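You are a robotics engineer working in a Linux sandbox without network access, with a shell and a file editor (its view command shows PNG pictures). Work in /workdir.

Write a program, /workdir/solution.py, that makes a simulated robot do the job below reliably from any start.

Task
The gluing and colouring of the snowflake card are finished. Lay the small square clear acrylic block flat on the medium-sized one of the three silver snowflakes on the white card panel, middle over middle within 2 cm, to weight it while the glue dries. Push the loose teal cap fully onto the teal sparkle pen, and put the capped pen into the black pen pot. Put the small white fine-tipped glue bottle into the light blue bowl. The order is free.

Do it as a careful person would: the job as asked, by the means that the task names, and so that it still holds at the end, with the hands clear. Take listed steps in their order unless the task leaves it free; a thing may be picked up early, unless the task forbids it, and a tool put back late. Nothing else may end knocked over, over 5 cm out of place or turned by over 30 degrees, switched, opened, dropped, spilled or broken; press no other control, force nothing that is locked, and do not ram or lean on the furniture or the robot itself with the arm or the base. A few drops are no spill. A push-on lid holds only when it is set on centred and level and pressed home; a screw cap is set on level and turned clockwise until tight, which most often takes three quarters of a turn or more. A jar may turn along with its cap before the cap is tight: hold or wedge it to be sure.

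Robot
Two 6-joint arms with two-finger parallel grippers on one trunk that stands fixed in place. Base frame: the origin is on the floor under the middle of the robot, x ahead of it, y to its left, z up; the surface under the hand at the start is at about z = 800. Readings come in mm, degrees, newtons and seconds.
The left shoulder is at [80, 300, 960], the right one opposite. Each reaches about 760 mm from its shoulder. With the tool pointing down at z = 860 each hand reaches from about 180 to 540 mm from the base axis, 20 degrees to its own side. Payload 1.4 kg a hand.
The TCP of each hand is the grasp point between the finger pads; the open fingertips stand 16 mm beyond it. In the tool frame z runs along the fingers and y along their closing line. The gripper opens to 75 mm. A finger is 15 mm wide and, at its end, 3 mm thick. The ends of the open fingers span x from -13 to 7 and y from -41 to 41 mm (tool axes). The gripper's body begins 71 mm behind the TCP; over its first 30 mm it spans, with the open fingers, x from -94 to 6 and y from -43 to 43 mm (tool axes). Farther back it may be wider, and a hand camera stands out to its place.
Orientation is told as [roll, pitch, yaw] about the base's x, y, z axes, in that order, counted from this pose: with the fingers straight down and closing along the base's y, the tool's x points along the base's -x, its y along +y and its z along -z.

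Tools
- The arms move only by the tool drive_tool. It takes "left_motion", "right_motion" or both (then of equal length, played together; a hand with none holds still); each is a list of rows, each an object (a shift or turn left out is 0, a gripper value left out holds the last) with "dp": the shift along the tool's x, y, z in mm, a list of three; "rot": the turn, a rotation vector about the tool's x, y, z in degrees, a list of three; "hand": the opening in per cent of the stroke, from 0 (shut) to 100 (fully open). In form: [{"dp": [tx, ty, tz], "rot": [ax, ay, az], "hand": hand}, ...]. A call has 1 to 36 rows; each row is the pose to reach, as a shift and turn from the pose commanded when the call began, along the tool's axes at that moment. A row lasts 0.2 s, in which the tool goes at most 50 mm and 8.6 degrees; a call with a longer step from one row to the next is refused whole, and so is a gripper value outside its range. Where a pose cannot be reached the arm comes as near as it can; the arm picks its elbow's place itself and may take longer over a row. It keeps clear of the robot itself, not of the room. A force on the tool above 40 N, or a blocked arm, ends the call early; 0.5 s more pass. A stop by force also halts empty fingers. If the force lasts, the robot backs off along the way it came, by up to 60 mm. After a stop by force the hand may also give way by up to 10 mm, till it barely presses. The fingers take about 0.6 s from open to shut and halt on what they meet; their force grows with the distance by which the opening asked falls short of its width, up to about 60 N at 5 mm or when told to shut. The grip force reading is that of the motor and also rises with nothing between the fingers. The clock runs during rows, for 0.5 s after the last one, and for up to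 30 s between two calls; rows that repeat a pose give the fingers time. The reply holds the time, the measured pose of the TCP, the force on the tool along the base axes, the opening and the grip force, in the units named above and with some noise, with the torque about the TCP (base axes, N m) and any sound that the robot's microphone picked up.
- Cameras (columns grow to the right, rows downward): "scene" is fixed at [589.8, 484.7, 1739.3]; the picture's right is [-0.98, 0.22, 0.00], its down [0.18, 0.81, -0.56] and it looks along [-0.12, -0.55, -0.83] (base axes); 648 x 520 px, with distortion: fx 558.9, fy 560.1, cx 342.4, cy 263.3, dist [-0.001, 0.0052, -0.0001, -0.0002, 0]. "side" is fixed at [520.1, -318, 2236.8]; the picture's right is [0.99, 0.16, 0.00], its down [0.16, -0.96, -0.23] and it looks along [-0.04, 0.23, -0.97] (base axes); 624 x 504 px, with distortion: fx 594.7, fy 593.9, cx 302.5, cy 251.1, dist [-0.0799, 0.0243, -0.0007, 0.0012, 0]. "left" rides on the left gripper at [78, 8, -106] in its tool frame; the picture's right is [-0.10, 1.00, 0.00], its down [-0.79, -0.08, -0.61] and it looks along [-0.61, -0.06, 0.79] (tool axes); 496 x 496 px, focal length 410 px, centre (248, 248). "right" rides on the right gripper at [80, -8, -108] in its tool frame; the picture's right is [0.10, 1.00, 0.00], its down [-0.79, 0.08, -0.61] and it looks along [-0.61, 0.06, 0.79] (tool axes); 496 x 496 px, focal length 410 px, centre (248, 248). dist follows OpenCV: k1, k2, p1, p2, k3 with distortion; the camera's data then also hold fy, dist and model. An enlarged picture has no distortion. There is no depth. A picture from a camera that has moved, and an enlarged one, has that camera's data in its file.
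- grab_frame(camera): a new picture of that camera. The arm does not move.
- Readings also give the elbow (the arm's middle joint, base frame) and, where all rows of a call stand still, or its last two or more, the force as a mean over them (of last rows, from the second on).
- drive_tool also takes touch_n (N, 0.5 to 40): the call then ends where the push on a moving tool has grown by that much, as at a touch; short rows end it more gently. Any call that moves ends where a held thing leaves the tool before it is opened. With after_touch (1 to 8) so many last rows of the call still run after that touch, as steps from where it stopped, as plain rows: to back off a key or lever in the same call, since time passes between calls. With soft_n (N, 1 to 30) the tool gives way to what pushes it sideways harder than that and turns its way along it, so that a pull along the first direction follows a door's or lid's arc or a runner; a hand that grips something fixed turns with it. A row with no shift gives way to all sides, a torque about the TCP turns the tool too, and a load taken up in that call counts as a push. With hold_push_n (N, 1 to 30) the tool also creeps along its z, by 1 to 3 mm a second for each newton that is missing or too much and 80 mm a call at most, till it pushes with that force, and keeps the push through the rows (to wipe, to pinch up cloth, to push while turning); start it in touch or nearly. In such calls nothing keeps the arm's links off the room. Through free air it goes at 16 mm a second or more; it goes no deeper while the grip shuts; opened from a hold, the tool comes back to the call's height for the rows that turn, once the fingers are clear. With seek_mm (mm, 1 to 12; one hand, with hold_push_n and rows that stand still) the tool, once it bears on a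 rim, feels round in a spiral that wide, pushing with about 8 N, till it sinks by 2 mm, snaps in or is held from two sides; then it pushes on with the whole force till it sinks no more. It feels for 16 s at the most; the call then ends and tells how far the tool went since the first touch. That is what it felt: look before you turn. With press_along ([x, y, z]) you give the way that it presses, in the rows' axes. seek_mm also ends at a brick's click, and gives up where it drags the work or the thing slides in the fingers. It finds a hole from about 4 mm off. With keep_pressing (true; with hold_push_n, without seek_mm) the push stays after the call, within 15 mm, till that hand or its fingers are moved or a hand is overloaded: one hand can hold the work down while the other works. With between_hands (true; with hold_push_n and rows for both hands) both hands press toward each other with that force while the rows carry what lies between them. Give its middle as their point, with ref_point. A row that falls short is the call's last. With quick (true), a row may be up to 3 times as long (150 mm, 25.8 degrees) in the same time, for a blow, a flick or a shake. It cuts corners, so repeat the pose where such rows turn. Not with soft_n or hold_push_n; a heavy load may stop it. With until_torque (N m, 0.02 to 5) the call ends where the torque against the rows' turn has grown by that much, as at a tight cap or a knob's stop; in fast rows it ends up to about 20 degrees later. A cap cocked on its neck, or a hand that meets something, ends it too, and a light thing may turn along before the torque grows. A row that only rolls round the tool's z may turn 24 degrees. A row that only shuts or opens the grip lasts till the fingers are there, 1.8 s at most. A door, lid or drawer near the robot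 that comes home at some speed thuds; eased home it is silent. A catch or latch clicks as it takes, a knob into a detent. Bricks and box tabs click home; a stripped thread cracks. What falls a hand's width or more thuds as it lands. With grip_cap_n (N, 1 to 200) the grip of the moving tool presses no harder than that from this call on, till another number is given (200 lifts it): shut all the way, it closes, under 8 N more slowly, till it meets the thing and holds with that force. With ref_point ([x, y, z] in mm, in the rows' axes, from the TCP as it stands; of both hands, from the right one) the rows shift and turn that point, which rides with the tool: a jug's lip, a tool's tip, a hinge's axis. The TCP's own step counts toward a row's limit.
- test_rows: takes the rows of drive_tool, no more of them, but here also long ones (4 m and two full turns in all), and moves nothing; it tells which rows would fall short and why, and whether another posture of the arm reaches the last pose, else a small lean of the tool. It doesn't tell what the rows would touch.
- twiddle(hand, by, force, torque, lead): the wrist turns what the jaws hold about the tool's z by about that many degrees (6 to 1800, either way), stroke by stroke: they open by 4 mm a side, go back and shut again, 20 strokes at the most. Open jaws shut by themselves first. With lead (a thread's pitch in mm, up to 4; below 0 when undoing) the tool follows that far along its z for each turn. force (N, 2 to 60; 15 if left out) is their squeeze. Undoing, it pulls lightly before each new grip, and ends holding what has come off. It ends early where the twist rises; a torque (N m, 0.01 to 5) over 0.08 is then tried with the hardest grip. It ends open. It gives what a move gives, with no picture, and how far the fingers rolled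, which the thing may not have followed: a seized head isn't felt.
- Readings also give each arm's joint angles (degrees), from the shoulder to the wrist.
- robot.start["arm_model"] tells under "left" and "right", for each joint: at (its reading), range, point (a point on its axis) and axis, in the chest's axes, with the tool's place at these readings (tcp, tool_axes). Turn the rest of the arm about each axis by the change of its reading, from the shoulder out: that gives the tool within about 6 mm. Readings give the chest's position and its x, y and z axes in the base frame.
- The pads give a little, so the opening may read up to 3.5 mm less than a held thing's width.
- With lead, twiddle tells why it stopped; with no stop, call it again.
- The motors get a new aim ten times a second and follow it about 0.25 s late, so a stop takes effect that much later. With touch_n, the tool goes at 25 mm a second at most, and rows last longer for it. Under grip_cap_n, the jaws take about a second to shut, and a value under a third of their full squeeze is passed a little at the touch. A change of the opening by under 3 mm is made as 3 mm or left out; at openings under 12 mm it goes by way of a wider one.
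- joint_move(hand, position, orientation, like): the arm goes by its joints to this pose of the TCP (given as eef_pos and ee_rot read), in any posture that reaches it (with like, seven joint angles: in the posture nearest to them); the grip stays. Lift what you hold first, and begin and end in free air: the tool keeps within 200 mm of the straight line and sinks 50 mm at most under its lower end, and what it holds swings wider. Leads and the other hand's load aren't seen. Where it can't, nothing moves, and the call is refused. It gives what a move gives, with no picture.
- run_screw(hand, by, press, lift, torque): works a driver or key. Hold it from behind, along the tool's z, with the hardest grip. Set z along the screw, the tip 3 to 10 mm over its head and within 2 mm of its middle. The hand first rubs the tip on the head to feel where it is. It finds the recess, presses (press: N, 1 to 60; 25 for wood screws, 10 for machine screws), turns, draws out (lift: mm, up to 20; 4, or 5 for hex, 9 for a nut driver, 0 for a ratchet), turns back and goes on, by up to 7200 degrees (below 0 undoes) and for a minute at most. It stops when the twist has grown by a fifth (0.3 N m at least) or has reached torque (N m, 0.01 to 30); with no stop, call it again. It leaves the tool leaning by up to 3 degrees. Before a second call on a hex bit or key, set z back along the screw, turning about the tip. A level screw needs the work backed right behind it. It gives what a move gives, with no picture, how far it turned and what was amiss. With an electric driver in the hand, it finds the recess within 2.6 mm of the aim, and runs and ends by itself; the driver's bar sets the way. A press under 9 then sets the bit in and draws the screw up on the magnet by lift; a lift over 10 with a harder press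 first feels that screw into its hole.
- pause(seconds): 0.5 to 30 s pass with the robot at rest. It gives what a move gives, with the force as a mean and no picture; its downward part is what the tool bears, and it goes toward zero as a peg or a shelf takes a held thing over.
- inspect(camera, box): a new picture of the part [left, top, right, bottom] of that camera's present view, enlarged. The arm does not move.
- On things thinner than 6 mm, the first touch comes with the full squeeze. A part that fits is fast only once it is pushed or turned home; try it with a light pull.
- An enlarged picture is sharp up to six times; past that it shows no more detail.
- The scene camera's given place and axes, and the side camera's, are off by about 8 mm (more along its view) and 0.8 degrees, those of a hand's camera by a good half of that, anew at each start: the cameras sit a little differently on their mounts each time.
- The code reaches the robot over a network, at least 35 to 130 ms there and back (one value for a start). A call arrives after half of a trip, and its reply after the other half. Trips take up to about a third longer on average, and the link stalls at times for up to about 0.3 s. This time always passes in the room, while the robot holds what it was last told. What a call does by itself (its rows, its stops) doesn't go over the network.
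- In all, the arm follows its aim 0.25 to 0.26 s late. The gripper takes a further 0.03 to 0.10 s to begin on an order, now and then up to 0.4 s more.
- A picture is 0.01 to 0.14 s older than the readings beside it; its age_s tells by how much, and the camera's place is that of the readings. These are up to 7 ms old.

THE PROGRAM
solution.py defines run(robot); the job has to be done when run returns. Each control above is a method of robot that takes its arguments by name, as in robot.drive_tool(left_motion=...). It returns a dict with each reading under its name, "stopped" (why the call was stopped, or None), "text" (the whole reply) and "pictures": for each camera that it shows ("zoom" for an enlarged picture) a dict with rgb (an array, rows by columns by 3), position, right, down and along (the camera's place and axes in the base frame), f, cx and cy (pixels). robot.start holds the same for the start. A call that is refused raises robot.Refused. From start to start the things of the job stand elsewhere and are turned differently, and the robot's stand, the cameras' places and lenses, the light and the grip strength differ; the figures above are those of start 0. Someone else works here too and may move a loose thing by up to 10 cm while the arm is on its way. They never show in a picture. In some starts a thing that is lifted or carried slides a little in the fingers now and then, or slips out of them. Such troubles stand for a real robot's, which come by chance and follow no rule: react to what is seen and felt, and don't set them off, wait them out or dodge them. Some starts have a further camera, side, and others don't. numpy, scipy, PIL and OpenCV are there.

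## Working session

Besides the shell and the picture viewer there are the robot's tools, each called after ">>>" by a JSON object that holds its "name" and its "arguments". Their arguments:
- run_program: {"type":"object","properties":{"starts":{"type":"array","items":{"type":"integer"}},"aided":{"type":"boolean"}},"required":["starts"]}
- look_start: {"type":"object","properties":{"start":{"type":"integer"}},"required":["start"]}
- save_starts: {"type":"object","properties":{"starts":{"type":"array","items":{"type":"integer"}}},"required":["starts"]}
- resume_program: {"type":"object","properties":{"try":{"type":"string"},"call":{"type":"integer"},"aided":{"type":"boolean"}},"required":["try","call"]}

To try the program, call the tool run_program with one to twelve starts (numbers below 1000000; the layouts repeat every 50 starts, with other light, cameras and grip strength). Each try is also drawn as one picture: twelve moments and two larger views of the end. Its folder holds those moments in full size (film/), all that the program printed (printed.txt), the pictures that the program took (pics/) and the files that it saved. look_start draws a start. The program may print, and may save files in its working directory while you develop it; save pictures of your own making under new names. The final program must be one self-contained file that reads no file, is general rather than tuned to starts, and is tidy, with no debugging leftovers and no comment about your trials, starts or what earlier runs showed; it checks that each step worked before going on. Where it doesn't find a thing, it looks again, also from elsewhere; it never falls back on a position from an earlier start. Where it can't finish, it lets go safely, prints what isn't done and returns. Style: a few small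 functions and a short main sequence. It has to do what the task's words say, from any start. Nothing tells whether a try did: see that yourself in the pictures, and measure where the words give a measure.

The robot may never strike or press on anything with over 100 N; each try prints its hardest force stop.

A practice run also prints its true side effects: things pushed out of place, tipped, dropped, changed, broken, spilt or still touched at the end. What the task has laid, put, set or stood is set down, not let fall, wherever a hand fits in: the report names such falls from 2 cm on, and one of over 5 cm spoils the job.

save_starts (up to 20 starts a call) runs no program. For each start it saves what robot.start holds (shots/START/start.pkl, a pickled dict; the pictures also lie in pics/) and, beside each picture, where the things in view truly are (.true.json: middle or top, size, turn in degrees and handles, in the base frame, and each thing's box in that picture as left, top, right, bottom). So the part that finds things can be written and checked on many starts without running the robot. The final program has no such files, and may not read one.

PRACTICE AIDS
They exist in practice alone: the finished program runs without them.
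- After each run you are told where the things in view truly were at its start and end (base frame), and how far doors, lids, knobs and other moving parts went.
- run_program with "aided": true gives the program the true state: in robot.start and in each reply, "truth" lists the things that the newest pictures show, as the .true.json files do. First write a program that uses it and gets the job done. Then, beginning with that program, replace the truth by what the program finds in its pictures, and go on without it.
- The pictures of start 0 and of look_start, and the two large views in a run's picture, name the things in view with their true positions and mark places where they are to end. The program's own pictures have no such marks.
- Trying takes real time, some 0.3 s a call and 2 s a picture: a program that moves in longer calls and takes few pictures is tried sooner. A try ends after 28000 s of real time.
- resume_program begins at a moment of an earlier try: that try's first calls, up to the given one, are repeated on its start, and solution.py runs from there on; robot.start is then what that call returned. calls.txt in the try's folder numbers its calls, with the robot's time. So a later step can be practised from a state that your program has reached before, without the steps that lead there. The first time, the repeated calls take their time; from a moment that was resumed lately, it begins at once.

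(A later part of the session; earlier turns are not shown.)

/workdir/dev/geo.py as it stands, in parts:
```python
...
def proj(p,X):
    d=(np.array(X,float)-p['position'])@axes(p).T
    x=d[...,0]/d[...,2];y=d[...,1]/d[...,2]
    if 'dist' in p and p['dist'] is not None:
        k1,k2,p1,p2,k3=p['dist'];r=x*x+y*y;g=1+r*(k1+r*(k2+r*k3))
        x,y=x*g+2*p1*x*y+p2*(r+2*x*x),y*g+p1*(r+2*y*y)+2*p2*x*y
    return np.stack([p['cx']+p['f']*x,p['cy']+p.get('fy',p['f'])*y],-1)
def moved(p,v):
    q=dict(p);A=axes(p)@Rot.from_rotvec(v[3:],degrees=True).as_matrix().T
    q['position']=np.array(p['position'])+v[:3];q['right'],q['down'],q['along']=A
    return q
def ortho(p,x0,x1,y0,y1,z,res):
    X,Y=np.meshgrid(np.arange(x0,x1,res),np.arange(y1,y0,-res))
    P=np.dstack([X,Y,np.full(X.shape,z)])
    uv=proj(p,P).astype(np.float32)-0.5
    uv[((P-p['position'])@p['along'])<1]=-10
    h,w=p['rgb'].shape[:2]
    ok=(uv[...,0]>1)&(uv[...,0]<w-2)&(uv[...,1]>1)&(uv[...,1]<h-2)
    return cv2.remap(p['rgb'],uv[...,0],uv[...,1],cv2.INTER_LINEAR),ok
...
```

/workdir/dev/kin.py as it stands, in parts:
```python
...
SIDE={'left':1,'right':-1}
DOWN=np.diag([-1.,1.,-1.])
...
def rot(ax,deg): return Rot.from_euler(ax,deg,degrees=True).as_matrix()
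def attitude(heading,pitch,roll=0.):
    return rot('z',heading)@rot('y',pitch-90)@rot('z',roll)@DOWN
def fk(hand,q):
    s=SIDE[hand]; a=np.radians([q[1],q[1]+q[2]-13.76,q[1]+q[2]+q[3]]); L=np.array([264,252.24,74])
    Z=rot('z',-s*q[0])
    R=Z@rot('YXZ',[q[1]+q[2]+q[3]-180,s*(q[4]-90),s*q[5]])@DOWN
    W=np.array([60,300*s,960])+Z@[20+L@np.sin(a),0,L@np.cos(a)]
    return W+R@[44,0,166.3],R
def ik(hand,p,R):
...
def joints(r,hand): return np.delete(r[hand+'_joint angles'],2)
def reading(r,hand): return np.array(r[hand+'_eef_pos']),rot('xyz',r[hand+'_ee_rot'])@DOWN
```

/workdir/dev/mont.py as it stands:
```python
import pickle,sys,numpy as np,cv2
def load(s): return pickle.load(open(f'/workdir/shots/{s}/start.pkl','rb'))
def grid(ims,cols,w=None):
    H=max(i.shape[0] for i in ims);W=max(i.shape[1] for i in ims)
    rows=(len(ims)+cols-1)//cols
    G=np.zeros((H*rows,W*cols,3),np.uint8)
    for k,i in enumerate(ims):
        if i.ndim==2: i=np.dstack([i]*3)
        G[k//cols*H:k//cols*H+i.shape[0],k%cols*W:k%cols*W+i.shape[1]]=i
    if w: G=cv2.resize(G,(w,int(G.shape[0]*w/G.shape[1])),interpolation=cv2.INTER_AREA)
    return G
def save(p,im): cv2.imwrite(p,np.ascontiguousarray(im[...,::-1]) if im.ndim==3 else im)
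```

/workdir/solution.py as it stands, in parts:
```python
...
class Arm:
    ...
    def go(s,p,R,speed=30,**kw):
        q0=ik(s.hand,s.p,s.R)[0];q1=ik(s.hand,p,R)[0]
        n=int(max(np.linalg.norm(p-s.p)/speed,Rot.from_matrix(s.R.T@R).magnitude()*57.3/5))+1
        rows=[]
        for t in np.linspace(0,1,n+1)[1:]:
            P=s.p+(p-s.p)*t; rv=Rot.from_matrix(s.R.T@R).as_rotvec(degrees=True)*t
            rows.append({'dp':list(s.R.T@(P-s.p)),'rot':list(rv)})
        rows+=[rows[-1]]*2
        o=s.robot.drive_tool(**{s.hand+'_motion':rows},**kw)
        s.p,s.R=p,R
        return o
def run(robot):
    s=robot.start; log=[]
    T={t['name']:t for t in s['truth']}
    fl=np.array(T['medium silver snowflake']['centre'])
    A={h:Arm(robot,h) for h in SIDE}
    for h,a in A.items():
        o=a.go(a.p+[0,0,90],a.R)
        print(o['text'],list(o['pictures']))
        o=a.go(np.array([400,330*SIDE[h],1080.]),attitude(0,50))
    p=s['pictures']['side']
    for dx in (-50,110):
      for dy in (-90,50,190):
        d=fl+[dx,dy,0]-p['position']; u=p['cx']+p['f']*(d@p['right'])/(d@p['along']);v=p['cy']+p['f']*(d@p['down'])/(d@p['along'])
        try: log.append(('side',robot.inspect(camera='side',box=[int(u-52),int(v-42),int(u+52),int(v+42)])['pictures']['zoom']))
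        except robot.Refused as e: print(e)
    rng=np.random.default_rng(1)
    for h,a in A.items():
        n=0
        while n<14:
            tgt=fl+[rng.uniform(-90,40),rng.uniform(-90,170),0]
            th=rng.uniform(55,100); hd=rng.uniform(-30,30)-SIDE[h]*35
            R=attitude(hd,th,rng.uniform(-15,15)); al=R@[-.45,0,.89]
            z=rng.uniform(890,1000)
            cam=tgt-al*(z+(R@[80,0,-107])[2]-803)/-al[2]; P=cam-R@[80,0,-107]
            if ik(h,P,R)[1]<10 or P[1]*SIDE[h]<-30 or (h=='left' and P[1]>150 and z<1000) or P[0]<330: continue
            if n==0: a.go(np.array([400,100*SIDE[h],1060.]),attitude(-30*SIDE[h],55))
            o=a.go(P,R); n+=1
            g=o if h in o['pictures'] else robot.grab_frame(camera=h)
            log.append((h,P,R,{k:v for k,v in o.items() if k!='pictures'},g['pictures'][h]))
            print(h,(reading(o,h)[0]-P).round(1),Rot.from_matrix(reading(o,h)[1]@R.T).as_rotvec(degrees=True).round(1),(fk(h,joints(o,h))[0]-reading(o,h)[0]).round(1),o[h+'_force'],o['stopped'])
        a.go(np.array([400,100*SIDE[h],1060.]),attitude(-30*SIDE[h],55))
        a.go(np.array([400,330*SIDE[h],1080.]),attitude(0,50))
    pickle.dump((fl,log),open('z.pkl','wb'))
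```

View /workdir/v/a.png

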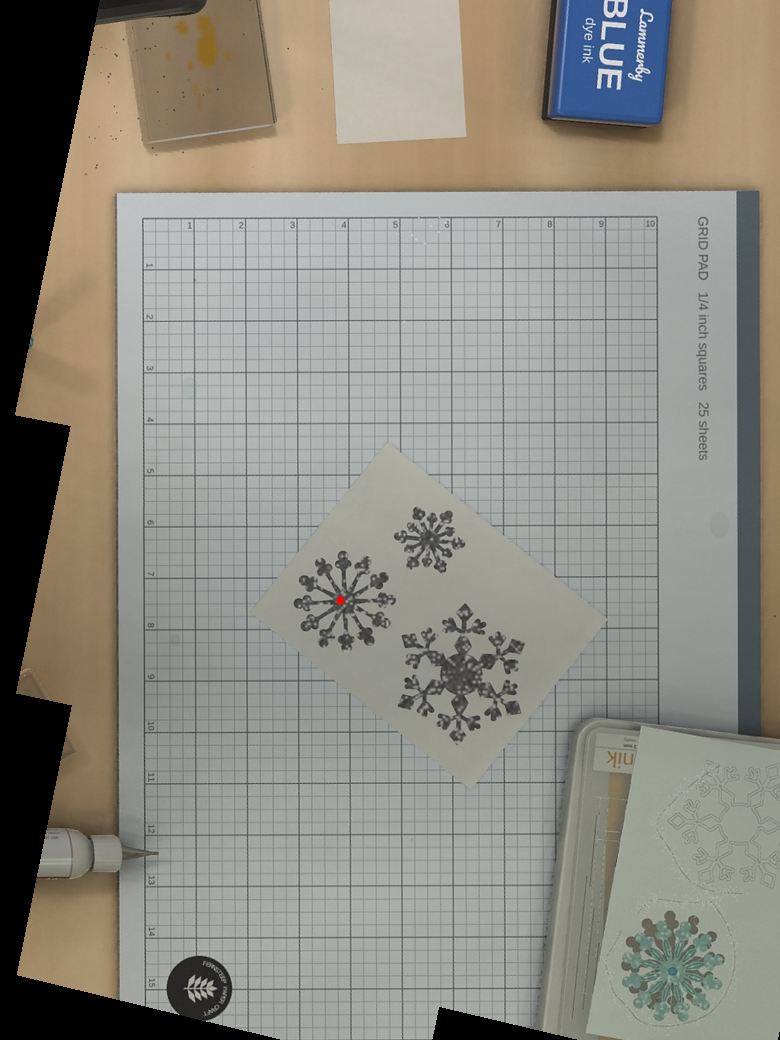

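```bash
cd /workdir; cat > dev/matpose.py <<'E'
import numpy as np,cv2,pickle
from geo import *
RES=.5;X0,X1,Y0,Y1=-170,220,-220,300
def hp(im):
    g=cv2.cvtColor(im,cv2.COLOR_RGB2GRAY).astype(np.float32)+3
    g=np.log(cv2.GaussianBlur(g,(0,0),1.0))
    return g-cv2.GaussianBlur(g,(0,0),10)
_T=None
def template():
    global _T
    if _T is None: _T=pickle.load(open('/workdir/dev/mat2.pkl','rb'))
    return _T
def matpose(p,fl,z=803.):
    T=template();Th=hp(T)
    M=np.zeros(T.shape[:2],np.uint8);M[185:1030,112:760]=1;M[710:,535:]=0;M[820:885,:165]=0
    sift=cv2.SIFT_create(contrastThreshold=.02)
    def g8(im): return np.clip(128+hp(im)*250,0,255).astype(np.uint8)
    k1,d1=sift.detectAndCompute(g8(T),M)
    w=lambda uv:np.c_[fl[0]+X0+uv[:,0]*RES,fl[1]+Y1-uv[:,1]*RES,np.full(len(uv),z)]
    im,ok=ortho(p,fl[0]+X0,fl[0]+X1,fl[1]+Y0,fl[1]+Y1,z,RES)
    # coarse: card template under small turns
    best=None;a=cv2.GaussianBlur(hp(im)*ok,(0,0),2);a=np.clip(a,-.3,.3)
    tp=cv2.GaussianBlur(Th,(0,0),2)
    for ang in range(-8,9,2):
      for sc in (.9,.95,1,1.05,1.1):
        Mx=cv2.getRotationMatrix2D((400,620),ang,sc)
        t=cv2.warpAffine(tp,Mx,T.shape[1::-1])[490:750:2,280:540:2]
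        r=cv2.matchTemplate(a[::2,::2].copy(),t.copy(),cv2.TM_CCOEFF_NORMED);_,m,_,l=cv2.minMaxLoc(r)
        if best is None or m>best[0]: best=(m,Mx,np.array(l)*2-[280,490])
    pts=np.array([[340,600],[430,540],[462,675],[400,620.]])
    uv=proj(p,w(pts@best[1][:,:2].T+best[1][:,2]+best[2]))
    c=np.array(p['position'])
    v=least_squares(lambda v:np.r_[(proj(moved(p,v),w(pts))-uv).ravel()/2,v[:3]/10,v[3:]/3],np.zeros(6)).x
    for it,(rad,S) in enumerate([(110,5),(150,5),(200,5),(270,5),(350,5),(600,5),(600,3),(600,3)]):
        q=moved(p,v);im,ok=ortho(q,fl[0]+X0,fl[0]+X1,fl[1]+Y0,fl[1]+Y1,z,RES);a=hp(im);A=[];B=[]
        for y in range(210,1000,30):
            for x in range(140,740,30):
                if np.hypot(x-400,y-620)>rad or not M[y-24:y+25,x-24:x+25].all() or not ok[y-30:y+31,x-30:x+31].all(): continue
                r=cv2.matchTemplate(a[y-24-S:y+25+S,x-24-S:x+25+S],Th[y-24:y+25,x-24:x+25],cv2.TM_CCOEFF_NORMED);_,m,_,(i,j)=cv2.minMaxLoc(r)
                if m<.55 or i in(0,2*S) or j in(0,2*S): continue
                di=.5*(r[j,i-1]-r[j,i+1])/(r[j,i-1]-2*m+r[j,i+1]);dj=.5*(r[j-1,i]-r[j+1,i])/(r[j-1,i]-2*m+r[j+1,i])
                A.append([x,y]);B.append([x+i-S+di,y+j-S+dj])
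        if len(A)<5: continue
        X=w(np.array(A,float));uv=proj(q,w(np.array(B)))
        r=least_squares(lambda v:np.r_[(proj(moved(p,v),X)-uv).ravel()/.3,v[:3]/10,v[3:]/3],v,loss='soft_l1');v=r.x
    if len(A)<5: return v,0,9,None
    return v,len(A),np.median(abs(r.fun[:-6]))*.3,(X,uv)
E
python3 - <<'E'
import sys; sys.path.insert(0,'/workdir/dev')
from mont import *
from geo import *
im=pickle.load(open('/workdir/dev/mat.pkl','rb'))
g=cv2.GaussianBlur(cv2.cvtColor(im,cv2.COLOR_RGB2GRAY).astype(np.float32),(0,0),.8)
A=[];B=[]
for i in range(1,10):
  for j in range(1,16):
    x=143+51.5*i+j*.15;y=218+51.4*j;x,y=int(round(x)),int(round(y))
    if y>1020: continue
    px=g[y-14:y+15,x-4:x+5].mean(0);py=g[y-4:y+5,x-14:x+15].mean(1)
    a,b=px.argmin(),py.argmin()
    if a in(0,8) or b in(0,8):continue
    f=lambda p,a:a+.5*(p[a-1]-p[a+1])/(p[a-1]-2*p[a]+p[a+1])
    A.append([x-4+f(px,a),y-4+f(py,b)]);B.append([i*50.8,j*50.8])
H,inl=cv2.findHomography(np.array(A),np.array(B),cv2.RANSAC,.5);print(inl.sum(),len(A),H)
c=cv2.perspectiveTransform(np.array([[[344.5,600.5]]]),H)[0,0];print(c/50.8)
H=np.array([[1,0,340-c[0]],[0,1,600-c[1]],[0,0,1]])@H
pickle.dump(cv2.warpPerspective(im,H,im.shape[1::-1],flags=cv2.INTER_CUBIC),open('/workdir/dev/mat2.pkl','wb'))
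from matpose import *
from kin import *
np.set_printoptions(precision=1,suppress=True,linewidth=150)
fl,log=pickle.load(open('/workdir/runs/005_start1/z.pkl','rb'))
out=[]
for l in log:
    if l[0]=='side':continue
    h,P,R,o,p=l
    v,n,e,c=matpose(p,fl)
    Pr,Rr=reading(o,h);dR=Rot.from_rotvec(v[3:],degrees=True).as_matrix()
    tcp=p['position']+v[:3]+dR@(Pr-p['position'])
    print(h,joints(o,h).round(0),'cam',v[:3],'rot',v[3:],'tcp',tcp-Pr,n,round(e,2))
    out.append((h,P,R,o,{k:x for k,x in p.items() if k!='rgb'},v,n,e,c))
pickle.dump(out,open('/workdir/dev/cal1.pkl','wb'))
E
```

```text
104 110 [[ 9.87440727e-01 -3.26930534e-03 -1.39743156e+02]
 [ 3.53580412e-03  9.86947765e-01 -2.15614183e+02]
 [-4.93873442e-07 -1.02032566e-06  1.00000000e+00]]
[3.90989069 7.45201556]
left [ 24.  26.  78.  54.  82. -26.] cam [ -16.8 -128.8   44. ] rot [-20.7   3.2   0.6] tcp [ -18.7 -147.1   77. ] 0 9
left [23. 42. 48. 68. 93. -4.] cam [  86.  -147.2    1.9] rot [-15.9  -6.9 -10.4] tcp [  80.3 -180.6   33.1] 0 9
left [32.  6. 95. 56. 97. 12.] cam [-3.2 -1.5 -0.7] rot [ 1.8 -1.2  0.6] tcp [-1.4  1.7  0.3] 346 0.06
left [24. 38. 67. 50. 96. -2.] cam [ 133.1 -211.3   -3.8] rot [-9.5 -6.3  3.8] tcp [ 142.2 -212.6   16.7] 0 9
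left [23. 21. 98. 32. 91. -6.] cam [-4.2 -2.7  0.8] rot [ 1.8 -0.7  0.6] tcp [-2.9  0.3  0.1] 247 0.06
left [ 29.   2. 101.  51.  89.  -4.] cam [-3.6 -0.5  0.6] rot [ 1.9 -1.1  0.8] tcp [-1.4  2.9  0. ] 317 0.05
left [ 25.  13. 105.  31.  88. -11.] cam [   9.7 -160.2   29.7] rot [-18.    1.1  -4.4] tcp [   2.4 -180.    54.4] 0 9
left [26. 58. 37. 71. 93.  8.] cam [ -19.7 -158.9    4.3] rot [-14.2  -0.6  -2.1] tcp [ -20.7 -181.8   17.4] 0 9
left [ 38.  44.  59.  50. 105.  34.] cam [ -19.8 -120.8   27. ] rot [-15.4  -4.8  -6.6] tcp [ -19.1 -147.    44.5] 0 9
left [28. 41. 68. 52. 96. 12.] cam [  29.7 -176.    13.3] rot [-14.7  -4.4  -2.4] tcp [  32.9 -197.2   33.1] 0 9
left [ 28.  45.  63.  49.  78. -11.] cam [  48.8 -137.3  -12.3] rot [-3.8 -0.9  6.7] tcp [  60.  -131.7   -5.2] 0 9
left [22. 44. 64. 55. 88. -5.] cam [  -3.7 -182.3    6.6] rot [-12.4  -0.6  -1.4] tcp [  -4.5 -200.    22. ] 0 9
left [23. 33. 66. 66. 89. -7.] cam [-3.1 -2.   1. ] rot [ 2.  -0.8  0.5] tcp [-1.6  1.6  0.3] 265 0.05
left [ 23.  42.  64.  56.  89. -12.] cam [   4.  -193.5   21.2] rot [-16.1  -0.6   1.4] tcp [   6.6 -210.5   42.9] 0 9
right [36. 36. 76. 40. 89. -4.] cam [-6.9  5.5 -1.4] rot [ 1.5 -0.  -4.4] tcp [-0.7 -0.2  0.8] 243 0.07
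right [31. 19. 81. 59. 88. -2.] cam [-7.4  7.8 -1.9] rot [ 1.1 -0.5 -4.4] tcp [-1.6  2.   0.2] 298 0.07
right [ 32.  47.  57.  54.  83. -12.] cam [-7.6  5.1 -1.5] rot [ 0.9 -0.  -4.6] tcp [-0.5 -0.2 -0.1] 254 0.07
right [31. 27. 72. 55. 93.  4.] cam [-6.  8. -2.] rot [ 1.7 -0.6 -4.1] tcp [-1.5  2.2  0.7] 358 0.07
right [38.  4. 98. 47. 91. -7.] cam [-8.1  6.8 -1.2] rot [ 1.7 -0.1 -4.4] tcp [-1.7  1.5  1.5] 292 0.07
right [ 49.  25.  74.  59. 107.  25.] cam [-5.3  7.8 -3.7] rot [ 2.3 -1.  -4.3] tcp [-1.3  1.5 -0.1] 360 0.06
right [ 24.  42.  56.  60.  74. -45.] cam [-10.4   4.4   0.3] rot [ 0.4  0.4 -4.3] tcp [-2.4  1.7  0.8] 288 0.07
right [42. 26. 76. 45. 94.  4.] cam [-7.3  6.8 -2.4] rot [ 2.1  0.1 -4. ] tcp [-2.   1.3  0.2] 325 0.08
right [29. 44. 61. 51. 95. 15.] cam [  37.2 -130.3   21.3] rot [-13.2 -10.1  -9.4] tcp [  50.7 -163.1   37.3] 0 9
right [ 45.  31.  72.  49. 101.   7.] cam [-7.2  7.8 -3.4] rot [ 2.1 -0.4 -4.1] tcp [-2.   2.3 -0.2] 319 0.07
right [37. 36. 72. 40. 95. -3.] cam [-7.8  7.3 -2.1] rot [ 2.1 -0.2 -4. ] tcp [-2.4  1.9  0.9] 305 0.07
right [28. 32. 62. 61. 88. -5.] cam [-7.   7.8 -1.6] rot [ 1.3 -0.3 -4.3] tcp [-1.5  2.   0.4] 383 0.06
right [ 24.  37.  62.  59.  81. -12.] cam [-7.4  7.  -0.6] rot [ 0.9 -0.  -4.4] tcp [-1.3  1.4  0.6] 363 0.07
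right [ 44.  27.  71.  59. 100.  10.] cam [-7.3  7.9 -3.8] rot [ 1.8 -0.7 -4.3] tcp [-1.9  2.3 -0.6] 334 0.06
```

```bash
cd /workdir; python3 - <<'E'
import re
s=open('/workdir/dev/matpose.py').read()
s=s.replace("r=cv2.matchTemplate(a[::2,::2].copy(),t.copy(),cv2.TM_CCOEFF_NORMED);_,m,_,l","r=cv2.matchTemplate(a[::2,::2].copy(),t.copy(),cv2.TM_CCORR);r/=np.linalg.norm(t);r[:245-45]=-9;r[245+45:]=-9;r[:,:140-45]=-9;r[:,140+45:]=-9;_,m,_,l")
open('/workdir/dev/matpose.py','w').write(s)
E
cat > dev/evalcal.py <<'E'
import sys; sys.path.insert(0,'/workdir/dev')
from matpose import *
from kin import *
np.set_printoptions(precision=1,suppress=True,linewidth=150)
run=sys.argv[1]
fl,log=pickle.load(open(f'/workdir/runs/{run}/z.pkl','rb'))
out=[]
for l in log:
    if l[0]=='side':continue
    h,P,R,o,p=l
    v,n,e,c=matpose(p,fl)
    if n<40 or e>.15: continue
    Pr,Rr=reading(o,h);dR=Rot.from_rotvec(v[3:],degrees=True).as_matrix()
    tcp=p['position']+v[:3]+dR@(Pr-p['position'])
    if len(sys.argv)>2: print(h[0],joints(o,h).round(0),'rot(tool)',Rr.T@v[3:],'tcp',tcp-Pr,'tool',Rr.T@(tcp-Pr),n)
    out.append((h,Rr.T@v[3:],tcp-Pr,Rr.T@(tcp-Pr),joints(o,h),Pr,Rr,v))
pickle.dump(out,open(f'/workdir/runs/{run}/cal.pkl','wb'))
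for h in SIDE:
    a=np.array([np.r_[o[1],o[2],o[3]] for o in out if o[0]==h]);print(run,h,len(a),'mean',a.mean(0),'sd',a.std(0))
E
python3 dev/evalcal.py 005_start1 v
python3 - <<'E'
s=open('/workdir/solution.py').read()
s=s.replace("        print(o['text'],list(o['pictures']))\n","")
s=s.replace("for dx in (-50,110):","for dx in ():")
s=s.replace("            print(h,(reading","            0 and print(h,(reading")
s=s.replace("th=rng.uniform(55,100); hd=rng.uniform(-30,30)-SIDE[h]*35","th=rng.uniform(48,105); hd=rng.uniform(-80,80)-SIDE[h]*35")
s=s.replace("rng.uniform(-15,15)","rng.uniform(-40,40)").replace("n<14","n<18").replace("P[1]*SIDE[h]<-30","P[1]*SIDE[h]<-100").replace("tgt=fl+[rng.uniform(-90,40),rng.uniform(-90,170),0]","tgt=fl+[rng.uniform(-50,40),rng.uniform(-60,60),0]").replace("z=rng.uniform(890,1000)","z=rng.uniform(920,1020)")
s=s.replace("        rows+=[rows[-1]]*2","        rows+=[rows[-1]]*2\n        assert len(rows)<=36").replace("*57.3/5","*57.3/6.5")
open('/workdir/solution.py','w').write(s)
E
```

```text
l [ 24.  26.  78.  54.  82. -26.] rot(tool) [-1.8  1.   0.3] tcp [-2.2  1.   0.5] tool [ 1.8 -1.  -1.3] 250
l [23. 42. 48. 68. 93. -4.] rot(tool) [-1.9  0.1  0.5] tcp [-3.3 -1.5  0.6] tool [ 1.9 -2.7 -1.7] 319
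l [32.  6. 95. 56. 97. 12.] rot(tool) [-2.1 -0.6  0.2] tcp [-1.4  1.7  0.3] tool [ 1.6  1.2 -1. ] 346
l [24. 38. 67. 50. 96. -2.] rot(tool) [-2.   0.1  0.4] tcp [-3.  -0.7  0.6] tool [ 1.9 -1.8 -1.8] 278
l [23. 21. 98. 32. 91. -6.] rot(tool) [-2.   0.3  0.4] tcp [-2.9  0.3  0.1] tool [ 2.3 -1.1 -1.4] 247
l [ 29.   2. 101.  51.  89.  -4.] rot(tool) [-2.3  0.2  0.2] tcp [-1.4  2.9  0. ] tool [ 2.5  1.6 -1.2] 317
l [ 25.  13. 105.  31.  88. -11.] rot(tool) [-1.9  0.4  0.4] tcp [-2.7  1.   0.3] tool [ 2.2 -0.7 -1.7] 276
l [26. 58. 37. 71. 93.  8.] rot(tool) [-2.2 -0.2  0.2] tcp [-1.3  1.1  0.5] tool [ 1.4  0.7 -0.9] 188
l [ 38.  44.  59.  50. 105.  34.] rot(tool) [-2.  -1.2  0.4] tcp [-1.8  0.6 -1.6] tool [2.4 0.6 0.5] 252
l [28. 41. 68. 52. 96. 12.] rot(tool) [-2.2 -0.4  0.4] tcp [-2.6 -0.5 -0.4] tool [ 2.4 -1.1 -0.5] 188
l [ 28.  45.  63.  49.  78. -11.] rot(tool) [-2.1  0.7  0.1] tcp [-1.4  2.  -1.2] tool [2.6 0.7 0. ] 146
l [22. 44. 64. 55. 88. -5.] rot(tool) [-2.   0.4  0.4] tcp [-2.7 -0.6 -0.4] tool [ 2.2 -1.8 -0.2] 176
l [23. 33. 66. 66. 89. -7.] rot(tool) [-2.1  0.3  0.1] tcp [-1.6  1.6  0.3] tool [ 2.   0.6 -0.8] 265
l [ 23.  42.  64.  56.  89. -12.] rot(tool) [-2.   0.6  0.4] tcp [-2.6 -0.1  0.7] tool [ 1.7 -1.5 -1.3] 205
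r [36. 36. 76. 40. 89. -4.] rot(tool) [ 1.1 -0.9  4.5] tcp [-0.7 -0.2  0.8] tool [ 0.2  0.3 -1. ] 243
r [31. 19. 81. 59. 88. -2.] rot(tool) [ 1.  -1.1  4.3] tcp [-1.6  2.   0.2] tool [ 0.1  2.6 -0.2] 298
r [ 32.  47.  57.  54.  83. -12.] rot(tool) [ 1.3 -0.7  4.5] tcp [-0.5 -0.2 -0.1] tool [ 0.5  0.3 -0.1] 254
r [31. 27. 72. 55. 93.  4.] rot(tool) [ 0.6 -1.2  4.3] tcp [-1.5  2.2  0.7] tool [ 0.   2.6 -0.8] 358
r [38.  4. 98. 47. 91. -7.] rot(tool) [ 1.2 -0.9  4.5] tcp [-1.7  1.5  1.5] tool [-0.7  2.1 -1.6] 292
r [ 49.  25.  74.  59. 107.  25.] rot(tool) [ 0.4 -1.4  4.8] tcp [-1.3  1.5 -0.1] tool [ 0.6  1.9 -0.4] 360
r [ 24.  42.  56.  60.  74. -45.] rot(tool) [1.4 0.1 4.1] tcp [-2.4  1.7  0.8] tool [-1.2  2.8 -0.6] 288
r [42. 26. 76. 45. 94.  4.] rot(tool) [ 0.8 -1.   4.4] tcp [-2.   1.3  0.2] tool [ 0.6  2.2 -0.6] 325
r [29. 44. 61. 51. 95. 15.] rot(tool) [ 0.5 -1.3  4.4] tcp [-0.9  0.8  0.8] tool [ 0.3  1.1 -0.9] 225
r [ 45.  31.  72.  49. 101.   7.] rot(tool) [ 0.7 -1.   4.5] tcp [-2.   2.3 -0.2] tool [ 0.2  3.  -0.3] 319
r [37. 36. 72. 40. 95. -3.] rot(tool) [ 0.9 -1.   4.4] tcp [-2.4  1.9  0.9] tool [ 0.1  2.9 -1.4] 305
r [28. 32. 62. 61. 88. -5.] rot(tool) [ 1.  -1.   4.3] tcp [-1.5  2.   0.4] tool [-0.   2.5 -0.4] 383
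r [ 24.  37.  62.  59.  81. -12.] rot(tool) [ 1.2 -0.8  4.2] tcp [-1.3  1.4  0.6] tool [-0.1  2.  -0.5] 363
r [ 44.  27.  71.  59. 100.  10.] rot(tool) [ 0.8 -1.2  4.5] tcp [-1.9  2.3 -0.6] tool [0.5 3.  0.1] 334
005_start1 left 14 mean [-2.   0.1  0.3 -2.2  0.6  0.   2.1 -0.5 -1. ] sd [0.1 0.5 0.1 0.7 1.2 0.7 0.3 1.3 0.7]
005_start1 right 14 mean [ 0.9 -1.   4.4 -1.5  1.5  0.4  0.1  2.1 -0.6] sd [0.3 0.3 0.2 0.6 0.8 0.5 0.5 0.9 0.5]
```

>>> {"name": "run_program", "arguments": {"starts": [9,12,6], "aided": true}}

```text
start 9: the program ran to its end; ended at 119 s after 82 calls; force stops 0; side effects: none; picture: runs/006_start9/film.png
truly, at the start (base frame, mm): small acrylic block middle [426.0, -55.0, 805.0], turned 38.0 degrees; medium silver snowflake middle [577.0, -47.0, 804.0], turned -88.0 degrees; teal sparkle pen middle [345.0, 49.0, 806.0], turned -90.0 degrees; pen pot middle [328.0, 264.0, 849.0], turned 49.0 degrees; fine-tip glue bottle middle [425.0, -170.0, 812.0], turned -90.0 degrees; blue sorting bowl middle [406.0, -373.0, 821.0], turned -137.0 degrees; pen middle [347.0, 285.0, 875.0], turned -129.0 degrees; pen middle [356.0, 260.0, 875.0], turned 169.0 degrees; pencil middle [317.0, 294.0, 889.0], turned -70.0 degrees; pencil middle [339.0, 234.0, 889.0], turned 111.0 degrees; marker pen middle [316.0, 253.0, 871.0], turned 156.0 degrees; pen middle [300.0, 270.0, 875.0], turned -15.0 degrees; large acrylic block middle [505.0, 225.0, 806.0], turned -82.0 degrees; white background card middle [520.0, 350.0, 800.0], turned -94.0 degrees; glue nozzle middle [465.0, -170.0, 812.0], turned -90.0 degrees; silver sparkle pen middle [514.0, -418.0, 806.0], turned 95.0 degrees
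truly, at the end (base frame, mm): small acrylic block middle [426.0, -55.0, 805.0], turned 38.0 degrees; medium silver snowflake middle [577.0, -47.0, 804.0], turned -88.0 degrees; teal sparkle pen middle [345.0, 49.0, 806.0], turned -90.0 degrees; pen pot middle [328.0, 264.0, 849.0], turned 49.0 degrees; fine-tip glue bottle middle [425.0, -170.0, 812.0], turned -90.0 degrees; blue sorting bowl middle [406.0, -373.0, 821.0], turned -137.0 degrees; pencil middle [317.0, 294.0, 889.0], turned -70.0 degrees; pen middle [347.0, 285.0, 875.0], turned -129.0 degrees; pen middle [356.0, 260.0, 875.0], turned 169.0 degrees; pencil middle [338.0, 234.0, 889.0], turned 107.0 degrees; pen middle [300.0, 270.0, 875.0], turned -15.0 degrees; marker pen middle [316.0, 253.0, 871.0], turned 156.0 degrees; white background card middle [520.0, 350.0, 800.0], turned -94.0 degrees; large acrylic block middle [505.0, 225.0, 806.0], turned -82.0 degrees; silver sparkle pen middle [514.0, -418.0, 806.0], turned 95.0 degrees; glue nozzle middle [465.0, -170.0, 812.0], turned -90.0 degrees

start 12: the program ran to its end; ended at 105 s after 82 calls; force stops 0; side effects: none; picture: runs/006_start12/film.png
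truly, at the start (base frame, mm): small acrylic block middle [423.0, -63.0, 805.0], turned -100.0 degrees; medium silver snowflake middle [627.0, 3.0, 804.0], turned -88.0 degrees; teal sparkle pen middle [395.0, 99.0, 806.0], turned -90.0 degrees; pen pot middle [350.0, 259.0, 849.0], turned 78.0 degrees; fine-tip glue bottle middle [475.0, -120.0, 812.0], turned -90.0 degrees; blue sorting bowl middle [442.0, -214.0, 821.0], turned 168.0 degrees; pen middle [377.0, 269.0, 875.0], turned -162.0 degrees; pen middle [357.0, 286.0, 875.0], turned -100.0 degrees; pencil middle [374.0, 238.0, 889.0], turned 140.0 degrees; pencil middle [326.0, 280.0, 889.0], turned -41.0 degrees; marker pen middle [345.0, 243.0, 871.0], turned -175.0 degrees; pen middle [323.0, 251.0, 875.0], turned 14.0 degrees; large acrylic block middle [555.0, 275.0, 806.0], turned -82.0 degrees; teal pen cap middle [460.0, 130.0, 820.0], turned -90.0 degrees; silver sparkle pen middle [564.0, -368.0, 806.0], turned 95.0 degrees; white background card middle [570.0, 400.0, 800.0], turned -94.0 degrees
truly, at the end (base frame, mm): small acrylic block middle [423.0, -63.0, 805.0], turned -100.0 degrees; medium silver snowflake middle [627.0, 3.0, 804.0], turned -88.0 degrees; teal sparkle pen middle [395.0, 99.0, 806.0], turned -90.0 degrees; pen pot middle [350.0, 259.0, 849.0], turned 78.0 degrees; fine-tip glue bottle middle [475.0, -120.0, 812.0], turned -90.0 degrees; blue sorting bowl middle [442.0, -214.0, 821.0], turned 168.0 degrees; pencil middle [326.0, 280.0, 889.0], turned -41.0 degrees; pencil middle [374.0, 238.0, 889.0], turned 140.0 degrees; pen middle [357.0, 286.0, 875.0], turned -100.0 degrees; pen middle [377.0, 269.0, 875.0], turned -162.0 degrees; pen middle [323.0, 251.0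, 875.0], turned 14.0 degrees; marker pen middle [345.0, 243.0, 871.0], turned -175.0 degrees; large acrylic block middle [555.0, 275.0, 806.0], turned -82.0 degrees; silver sparkle pen middle [564.0, -368.0, 806.0], turned 95.0 degrees; teal pen cap middle [460.0, 130.0, 820.0], turned -90.0 degrees; white background card middle [570.0, 400.0, 800.0], turned -94.0 degrees

start 6: the program ran to its end; ended at 109 s after 82 calls; force stops 0; side effects: none; picture: runs/006_start6/film.png
truly, at the start (base frame, mm): small acrylic block middle [410.0, 17.0, 805.0], turned -105.0 degrees; medium silver snowflake middle [677.0, 53.0, 804.0], turned -88.0 degrees; teal sparkle pen middle [445.0, 149.0, 806.0], turned -90.0 degrees; pen pot middle [485.0, 399.0, 849.0], turned 38.0 degrees; fine-tip glue bottle middle [525.0, -70.0, 812.0], turned -90.0 degrees; blue sorting bowl middle [457.0, -246.0, 821.0], turned -7.0 degrees; pen middle [459.0, 410.0, 875.0], turned -26.0 degrees; marker pen middle [471.0, 391.0, 871.0], turned 144.0 degrees; pencil middle [490.0, 367.0, 889.0], turned 100.0 degrees; pencil middle [480.0, 431.0, 889.0], turned -81.0 degrees; pen middle [512.0, 389.0, 875.0], turned 158.0 degrees; silver sparkle pen middle [614.0, -318.0, 806.0], turned 95.0 degrees; pen middle [508.0, 415.0, 875.0], turned -140.0 degrees; teal pen cap middle [510.0, 180.0, 820.0], turned -90.0 degrees; silver pen cap middle [619.0, -374.0, 806.0], turned 95.0 degrees; gold sparkle pen middle [651.0, -322.0, 806.0], turned 98.0 degrees
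truly, at the end (base frame, mm): small acrylic block middle [410.0, 17.0, 805.0], turned -105.0 degrees; medium silver snowflake middle [677.0, 53.0, 804.0], turned -88.0 degrees; teal sparkle pen middle [445.0, 149.0, 806.0], turned -90.0 degrees; pen pot middle [485.0, 399.0, 849.0], turned 38.0 degrees; fine-tip glue bottle middle [525.0, -70.0, 812.0], turned -90.0 degrees; blue sorting bowl middle [457.0, -246.0, 821.0], turned -7.0 degrees; pencil middle [490.0, 367.0, 889.0], turned 100.0 degrees; pen middle [459.0, 410.0, 875.0], turned -26.0 degrees; pencil middle [480.0, 431.0, 889.0], turned -81.0 degrees; marker pen middle [471.0, 391.0, 871.0], turned 144.0 degrees; pen middle [512.0, 389.0, 875.0], turned 158.0 degrees; pen middle [508.0, 415.0, 875.0], turned -140.0 degrees; teal pen cap middle [510.0, 180.0, 820.0], turned -90.0 degrees; large acrylic block middle [605.0, 325.0, 806.0], turned -82.0 degrees; silver sparkle pen middle [614.0, -318.0, 806.0], turned 95.0 degrees; silver pen cap middle [619.0, -374.0, 806.0], turned 95.0 degrees
```

```bash
cd /workdir; for r in 9 12 6; do python3 dev/evalcal.py 006_start$r; done; python3 dev/evalcal.py 006_start12 v | cut -c1-100 | head -30
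```

```text
006_start9 left 16 mean [ 0.2  1.7  0.7 -5.6  8.1 -2.6  8.4  2.9 -1.2] sd [1.3 0.6 0.5 1.  1.9 1.9 3.1 4.  2.2]
006_start9 right 18 mean [ 0.9 -0.2  2.  -6.   0.9  2.4  3.6  3.9 -4.5] sd [0.8 0.9 0.3 1.1 2.9 0.7 1.2 1.  1.1]
006_start12 left 18 mean [ 0.6 -0.1 -2.6  1.9 -1.2 -1.4 -2.1 -1.   2.3] sd [0.2 0.4 0.2 1.7 2.1 1.4 0.9 1.6 1.3]
006_start12 right 18 mean [ 1.1 -0.6 -1.   2.9  5.  -2.2 -3.8  2.6  4.3] sd [0.3 0.6 0.2 0.8 1.4 1.  0.8 0.9 1. ]
006_start6 left 18 mean [-1.5 -1.2 -0.4  0.8  0.8  0.6 -0.7  1.6 -0.3] sd [0.8 0.7 0.4 1.6 1.4 1.5 1.8 1.1 0.9]
006_start6 right 18 mean [ 0.5 -1.8  3.6 -2.5  6.4  5.  -2.9  7.3 -3.5] sd [0.9 0.4 0.5 1.7 1.7 1.3 1.5 1.2 1.2]
l [ 38.  44.  45.  74. 102.  49.] rot(tool) [ 0.4  0.3 -2.9] tcp [ 3.8  1.4 -2.5] tool [-2.9  0.7  3
l [ 16.  41.  49.  72.  71. -60.] rot(tool) [ 0.3 -1.4 -2.7] tcp [-2.8 -4.8  0.8] tool [-4.2 -3.6  0
l [ 35.  49.  44.  68. 107.  42.] rot(tool) [ 0.5  0.3 -2.8] tcp [ 4.1  1.7 -2.4] tool [-2.9  1.   4
l [ 28.  -1. 121.  20.  85.  32.] rot(tool) [ 0.8  0.1 -2.4] tcp [ 1.9 -0.5  2.1] tool [-2.6 -1.1 -0
l [ 44.  24.  89.  41. 112.  21.] rot(tool) [ 0.6  0.  -2.6] tcp [ 2.4 -1.1 -2.6] tool [-0.9 -0.9  3
l [ 38.   5. 112.  29. 101.  -4.] rot(tool) [ 0.9 -0.4 -2.3] tcp [-0.5 -4.2 -0.8] tool [-1.6 -3.8  1
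l [32. 51. 43. 66. 96. 15.] rot(tool) [ 0.8 -0.1 -2.6] tcp [ 2.  -2.3 -1.9] tool [-1.7 -1.7  2.7] 23
l [32. 52. 41. 68. 95. -6.] rot(tool) [ 0.9 -0.4 -2.7] tcp [ 0.7 -3.8 -2.8] tool [-1.8 -3.1  3.3] 22
l [ 34.  14. 103.  29.  94.  12.] rot(tool) [ 0.7 -0.1 -2.6] tcp [ 2.2 -1.1  0.1] tool [-2.1 -0.2  1
l [ 45.  15.  94.  48. 115.  31.] rot(tool) [ 0.6  0.1 -2.6] tcp [ 2.2 -1.  -2.3] tool [-0.8 -1.1  3
l [ 42.  25.  71.  63. 108.  75.] rot(tool) [ 0.1  0.4 -2.5] tcp [ 1.4  1.  -2.2] tool [-0.8  0.7  2
l [33. 17. 80. 59. 92. -8.] rot(tool) [ 0.7 -0.5 -2.6] tcp [-0.8 -5.3 -1.1] tool [-2.2 -4.6  1.8] 31
l [ 43.  44.  54.  61. 109.  33.] rot(tool) [ 0.5  0.3 -2.7] tcp [ 3.5  0.4 -3.6] tool [-1.4  0.4  4
l [29. 43. 58. 57. 95. 29.] rot(tool) [ 0.7  0.1 -2.7] tcp [ 3.4  0.2 -1.5] tool [-2.6  0.4  2.6] 27
l [30. 30. 77. 50. 97.  4.] rot(tool) [ 0.9 -0.3 -2.9] tcp [ 2.3 -1.4 -1.6] tool [-1.8 -0.5  2.5] 28
l [23. 46. 49. 65. 86. 23.] rot(tool) [ 0.8 -0.2 -2.6] tcp [ 2.8 -0.9 -0.2] tool [-2.6 -0.7  1.2] 31
l [31. 27. 71. 61. 91. 11.] rot(tool) [ 0.8 -0.2 -2.9] tcp [ 2.4 -1.8 -1.1] tool [-2.3 -0.8  2.1] 28
l [29. 44. 58. 53. 98. 52.] rot(tool) [ 0.6  0.4 -2.5] tcp [ 2.8  1.2 -0.6] tool [-2.6  0.2  1.7] 27
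r [ 36.  41.  60.  59. 110.  57.] rot(tool) [-0.  -1.6 -0.7] tcp [ 4.5  1.  -2.8] tool [-1.9  2.2  4
r [34. 45. 47. 64. 92.  6.] rot(tool) [ 1.1 -0.9 -1.1] tcp [ 2.5  6.3 -3.7] tool [-3.2  4.4  5.5] 31
r [ 49.  10.  96.  48. 116.   6.] rot(tool) [ 1.2 -0.9 -0.7] tcp [ 3.1  5.3 -1.8] tool [-4.4  3.3  3
r [ 34.   7. 110.  26. 102. -14.] rot(tool) [ 1.2 -0.6 -1. ] tcp [ 2.3  5.9 -0.3] tool [-4.9  3.1  2
r [ 23.  32.  72.  50.  80. -40.] rot(tool) [ 1.4  0.3 -1.2] tcp [ 1.4  6.8 -2.1] tool [-5.2  2.2  4
r [ 54.  18.  99.  34. 120.  22.] rot(tool) [ 0.9 -1.2 -0.8] tcp [ 3.9  3.9 -1.5] tool [-3.3  2.7  3
r [ 18.   5.  93.  52.  83. -11.] rot(tool) [ 1.3 -0.6 -1.1] tcp [ 3.2  4.9 -1.3] tool [-3.9  2.5  3
r [  7.  38.  54.  73.  66. -33.] rot(tool) [ 1.4  0.2 -1.4] tcp [ 2.4  5.9 -3.3] tool [-3.7  1.7  6
r [ 49.  13.  82.  63. 113.  16.] rot(tool) [ 1.  -1.2 -0.7] tcp [ 3.2  5.5 -1.9] tool [-4.2  4.   3
r [ 26.  34.  55.  70.  88. -20.] rot(tool) [ 1.5 -0.3 -1.1] tcp [ 2.4  6.2 -2.8] tool [-4.8  2.9  4
r [ -4. -12. 119.  41.  66. -40.] rot(tool) [ 1.2  0.1 -1.3] tcp [2.7 4.2 0. ] tool [-3.8  1.3  2.9]
r [ 35.  24.  82.  50. 100.  28.] rot(tool) [ 0.7 -1.4 -0.8] tcp [ 4.4  3.  -2.4] tool [-3.1  2.5  4
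```

```bash
cd /workdir; cat > dev/fitcal.py <<'E'
import sys; sys.path.insert(0,'/workdir/dev')
from geo import *
from kin import *
np.set_printoptions(precision=1,suppress=True,linewidth=170)
for run in ['005_start1','006_start9','006_start12','006_start6']:
  D=pickle.load(open(f'/workdir/runs/{run}/cal.pkl','rb'))
  for h in SIDE:
    d=[o for o in D if o[0]==h]
    def res(x,pr=True):
        r=[]
        for _,rt,dp,_,q,Pr,Rr,v in d:
            a=np.radians([q[1],q[1]+q[2]-13.76,q[1]+q[2]+q[3]]);s=np.sin(a)
            g=np.array([0,s[0]+.6*s[1]+.25*s[2],s[1]+.4*s[2],s[2],0,0])*np.r_[0,x[12:15],0,0]
            p0,R0=fk(h,q);p1,R1=fk(h,q+x[:6]+g)
            p1=p1+R1@x[6:9];R1=R1@Rot.from_rotvec(x[9:12],degrees=True).as_matrix()
            r.append(np.r_[(p1-p0-dp),(Rot.from_matrix(R0.T@R1).as_rotvec(degrees=True)-rt)*5])
        r=np.array(r)
        return np.r_[r.ravel(),x[:6]/1,x[6:9]/5,x[9:12]/3,x[12:]/.5] if pr else r
    x=least_squares(res,np.zeros(15)).x;r=res(x,False)
    print(run,h[0],'dq',x[:6],'t',x[6:9],'r',x[9:12],'g',x[12:],'res mm',r[:,:3].std(0),'deg',(r[:,3:].std(0)/5).round(2)*10,'/10')
E
python3 dev/fitcal.py
```

```text
005_start1 l dq [ 0.7 -0.1  0.2  0.1  2.1  0.1] t [-0.3 -0.9 -2.3] r [-0.3 -0.3 -0.3] g [ 0.2  0.1 -0. ] res mm [0.6 0.9 0.6] deg [1.  0.6 1.2] /10
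005_start1 r dq [ 0.3 -0.9  0.7 -1.2  1.   0.5] t [ 1.6  1.9 -0.1] r [ 0.2 -0.1  4.1] g [ 0.2  0.2 -0. ] res mm [0.6 1.  0.7] deg [1.2 0.9 0.9] /10
006_start9 l dq [-0.7  1.  -0.4  1.6 -0.5 -0.1] t [ 2.4 -0.9 -4.9] r [ 0.3 -0.   1.1] g [-0.1  0.1  0.3] res mm [0.7 0.9 1.3] deg [0.8 0.8 0.8] /10
006_start9 r dq [ 0.7 -1.8  1.7 -1.5  1.3  0.3] t [ 3.9  3.  -4.2] r [0.1 0.5 2.3] g [ 0.7 -0.1 -0.1] res mm [0.6 1.3 1. ] deg [1.2 1.2 1.4] /10
006_start12 l dq [-0.4 -0.8  0.7 -0.3 -1.1  0.3] t [-3.9 -1.2  2.5] r [-0.1 -0.5 -2.1] g [0.3 0.  0. ] res mm [0.7 0.9 0.9] deg [1.1 0.8 1.6] /10
006_start12 r dq [ 0.6 -0.6  0.6 -1.   1.3  0. ] t [-2.8  2.1  3.5] r [ 0.2 -0.1 -0.5] g [0.3 0.1 0.1] res mm [0.4 0.8 0.9] deg [0.9 1.1 1.1] /10
006_start6 l dq [ 1.  -1.7  1.  -1.5  1.9  0. ] t [1.9 4.  1.7] r [-0.5  0.3 -1.2] g [ 0.7  0.1 -0.2] res mm [0.7 1.3 0.6] deg [1.5 1.2 1.3] /10
006_start6 r dq [ 0.5 -2.   1.7 -2.2  0.9  0.5] t [-0.7  5.  -3.4] r [ 0.2 -0.4  3.5] g [ 0.8  0.  -0.4] res mm [0.6 1.2 1.3] deg [1.5 1.6 1.4] /10
```

```bash
cd /workdir; cat >> dev/kin.py <<'E'
def jac(hand,q):
    p,R=fk(hand,q);J=np.zeros((6,6))
    for j in range(6):
        p1,R1=fk(hand,q+np.eye(6)[j]*.01)
        J[:3,j]=(p1-p)/1000/np.radians(.01);J[3:,j]=Rot.from_matrix(R1@R.T).as_rotvec()/np.radians(.01)
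    return J
E
python3 - <<'E'
import sys; sys.path.insert(0,'/workdir/dev')
from kin import *
import pickle
np.set_printoptions(precision=2,suppress=True,linewidth=170)
for run in ['005_start1','006_start9','006_start12','006_start6']:
  fl,log=pickle.load(open(f'/workdir/runs/{run}/z.pkl','rb'))
  for h in SIDE:
    E=[];T=[]
    for l in log:
        if l[0]!=h: continue
        _,P,R,o,p=l
        q=ik(h,*reading(o,h))[0];E.append(ik(h,P,R)[0]-q)
        T.append(-jac(h,q).T@np.r_[o[h+'_mean force'],o[h+'_ft_torque']])
    E=np.array(E);T=np.array(T)
    print(run,h[0],'K',np.array([np.polyfit(np.radians(E[:,j]),T[:,j],1)[0] for j in range(6)]).round(0),'lag mean',E.mean(0),'sd',E.std(0),'tau sd',T.std(0))
E
```

```text
005_start1 l K [ 44. -51.  84. -14.  -2.   8.] lag mean [-0.08  0.07 -0.25  0.12 -0.09 -0.11] sd [0.23 0.74 0.57 0.41 0.4  0.37] tau sd [0.26 0.94 2.04 1.7  0.09 0.1 ]
005_start1 r K [ 42. -31. 164. -37.   4.  11.] lag mean [-0.03  0.13 -0.56  0.3  -0.05 -0.04] sd [0.12 0.77 0.52 0.33 0.44 0.3 ] tau sd [0.25 0.76 1.74 1.38 0.08 0.1 ]
006_start9 l K [  63.  -60.  169. -136.   -4.   26.] lag mean [ 0.03 -0.06  0.04  0.03 -0.   -0.01] sd [0.17 0.66 0.49 0.36 0.43 0.31] tau sd [0.42 0.78 1.82 1.46 0.12 0.22]
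006_start9 r K [ 88. -68. 144. -49. -11.  29.] lag mean [-0.07  0.11  0.02 -0.05 -0.11 -0.14] sd [0.21 0.59 0.53 0.39 0.29 0.32] tau sd [0.4  0.82 1.88 1.41 0.1  0.21]
006_start12 l K [  31.  -47.   83. -101.   -5.   18.] lag mean [-0.06  0.2  -0.23  0.04 -0.01  0.02] sd [0.24 0.71 0.67 0.4  0.36 0.38] tau sd [0.34 0.85 1.84 1.46 0.08 0.17]
006_start12 r K [ 42. -33.  97. -97.  -5.  13.] lag mean [-0.07  0.31 -0.42  0.21 -0.06  0.01] sd [0.23 0.73 0.67 0.46 0.33 0.43] tau sd [0.42 0.68 1.6  1.2  0.09 0.17]
006_start6 l K [ 52. -39.  50. -21.  -2.  10.] lag mean [ 0.01  0.21 -0.33  0.34  0.06  0.05] sd [0.24 0.63 0.84 0.5  0.42 0.37] tau sd [0.31 0.87 1.66 1.28 0.08 0.12]
006_start6 r K [ 62. -23.  38. -36.  -4.  11.] lag mean [-0.02 -0.13  0.07 -0.08 -0.02 -0.05] sd [0.17 0.67 0.54 0.43 0.46 0.36] tau sd [0.39 0.71 1.67 1.29 0.09 0.13]
```

```bash
cd /workdir; cat > solution.py <<'E'
import sys; sys.path.insert(0,'/workdir/dev')
import numpy as np, cv2, pickle
from kin import *
np.set_printoptions(precision=1,suppress=True,linewidth=170)
F=open('log.txt','w')
def P(*a): print(*a,file=F,flush=True)
class Arm:
    def __init__(s,robot,hand):
        s.robot=robot;s.hand=hand;s.p,s.R=reading(robot.start,hand)
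    def go(s,p,R,speed=30,grip=None,still=2,**kw):
        p=np.array(p,float)
        n=int(max(np.linalg.norm(p-s.p)/speed,Rot.from_matrix(s.R.T@R).magnitude()*57.3/6))+1
        rows=[]
        for t in np.linspace(0,1,n+1)[1:]:
            P=s.p+(p-s.p)*t; rv=Rot.from_matrix(s.R.T@R).as_rotvec(degrees=True)*t
            rows.append({'dp':list(s.R.T@(P-s.p)),'rot':list(rv)})
            if grip is not None: rows[-1]['hand']=grip
        rows+=[rows[-1]]*still
        o=s.robot.drive_tool(**{s.hand+'_motion':rows},**kw)
        s.p,s.R=p,R
        return o
def show(a,o):
    h=a.hand;p,R=reading(o,h)
    P('cmd',a.p,'err',p-a.p,'dq',ik(h,a.p,a.R)[0]-ik(h,p,R)[0],'F',o[h+'_force'],o[h+'_ft_torque'],o['stopped'])
def run(robot):
    a=Arm(robot,'right');h='right'
    a.go(a.p+[0,0,90],a.R,grip=0)
    for pos,R in [([400,-60],attitude(35,90)),([470,-50],attitude(35,50)),([440,-60],attitude(90,60))]:
        a.go(pos+[960],R);show(a,a.go(pos+[830],R))
        for z in (820,815,810,800,790,780,770,790,810,830): 
            o=a.go(pos+[z],R,speed=5);show(a,o)
            if o['stopped']: P(o['text']);break
        a.go(pos+[900],R)
    R=attitude(35,70);pos=[430,-60]
    show(a,a.go(pos+[860],R))
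    P('settle');tp=np.array(pos+[860.])
    for tp in ([430,-60,860],[432,-60,860],[432,-60,857],[430,-57,857]):
      for i in range(4):
        o=a.go(a.p,a.R,still=0) if i==0 else o
        p,Rr=reading(o,h);o=a.go(a.p+tp-p,R@Rr.T@a.R,still=0);p,Rr=reading(o,h)
        P(tp,p-tp,Rot.from_matrix(Rr@R.T).as_rotvec(degrees=True),o['time'])
    o=a.go(pos+[780],R,speed=5,touch_n=6);show(a,o);P([l for l in o['text'].split('\n') if not l.startswith('left')]);P(list(o))
    o=robot.pause(seconds=1);show(a,o)
    o=robot.drive_tool(right_motion=[{'dp':[0,0,-20]}]*2);show(a,o)
    o=robot.test_rows(right_motion=[{'dp':[-400,0,-20]}]);P(o['text'])
    o=robot.joint_move(hand='right',position=[400,-200,950],orientation=[0,-30,20]);a.p,a.R=np.array([400,-200,950.]),rot('xyz',[0,-30,20])@DOWN;show(a,o);P(o['time'])
    o=a.go([800,-200,950],a.R);show(a,o);P([l for l in o['text'].split('\n') if not l.startswith('left')])
E
```

```text
(no output)
```

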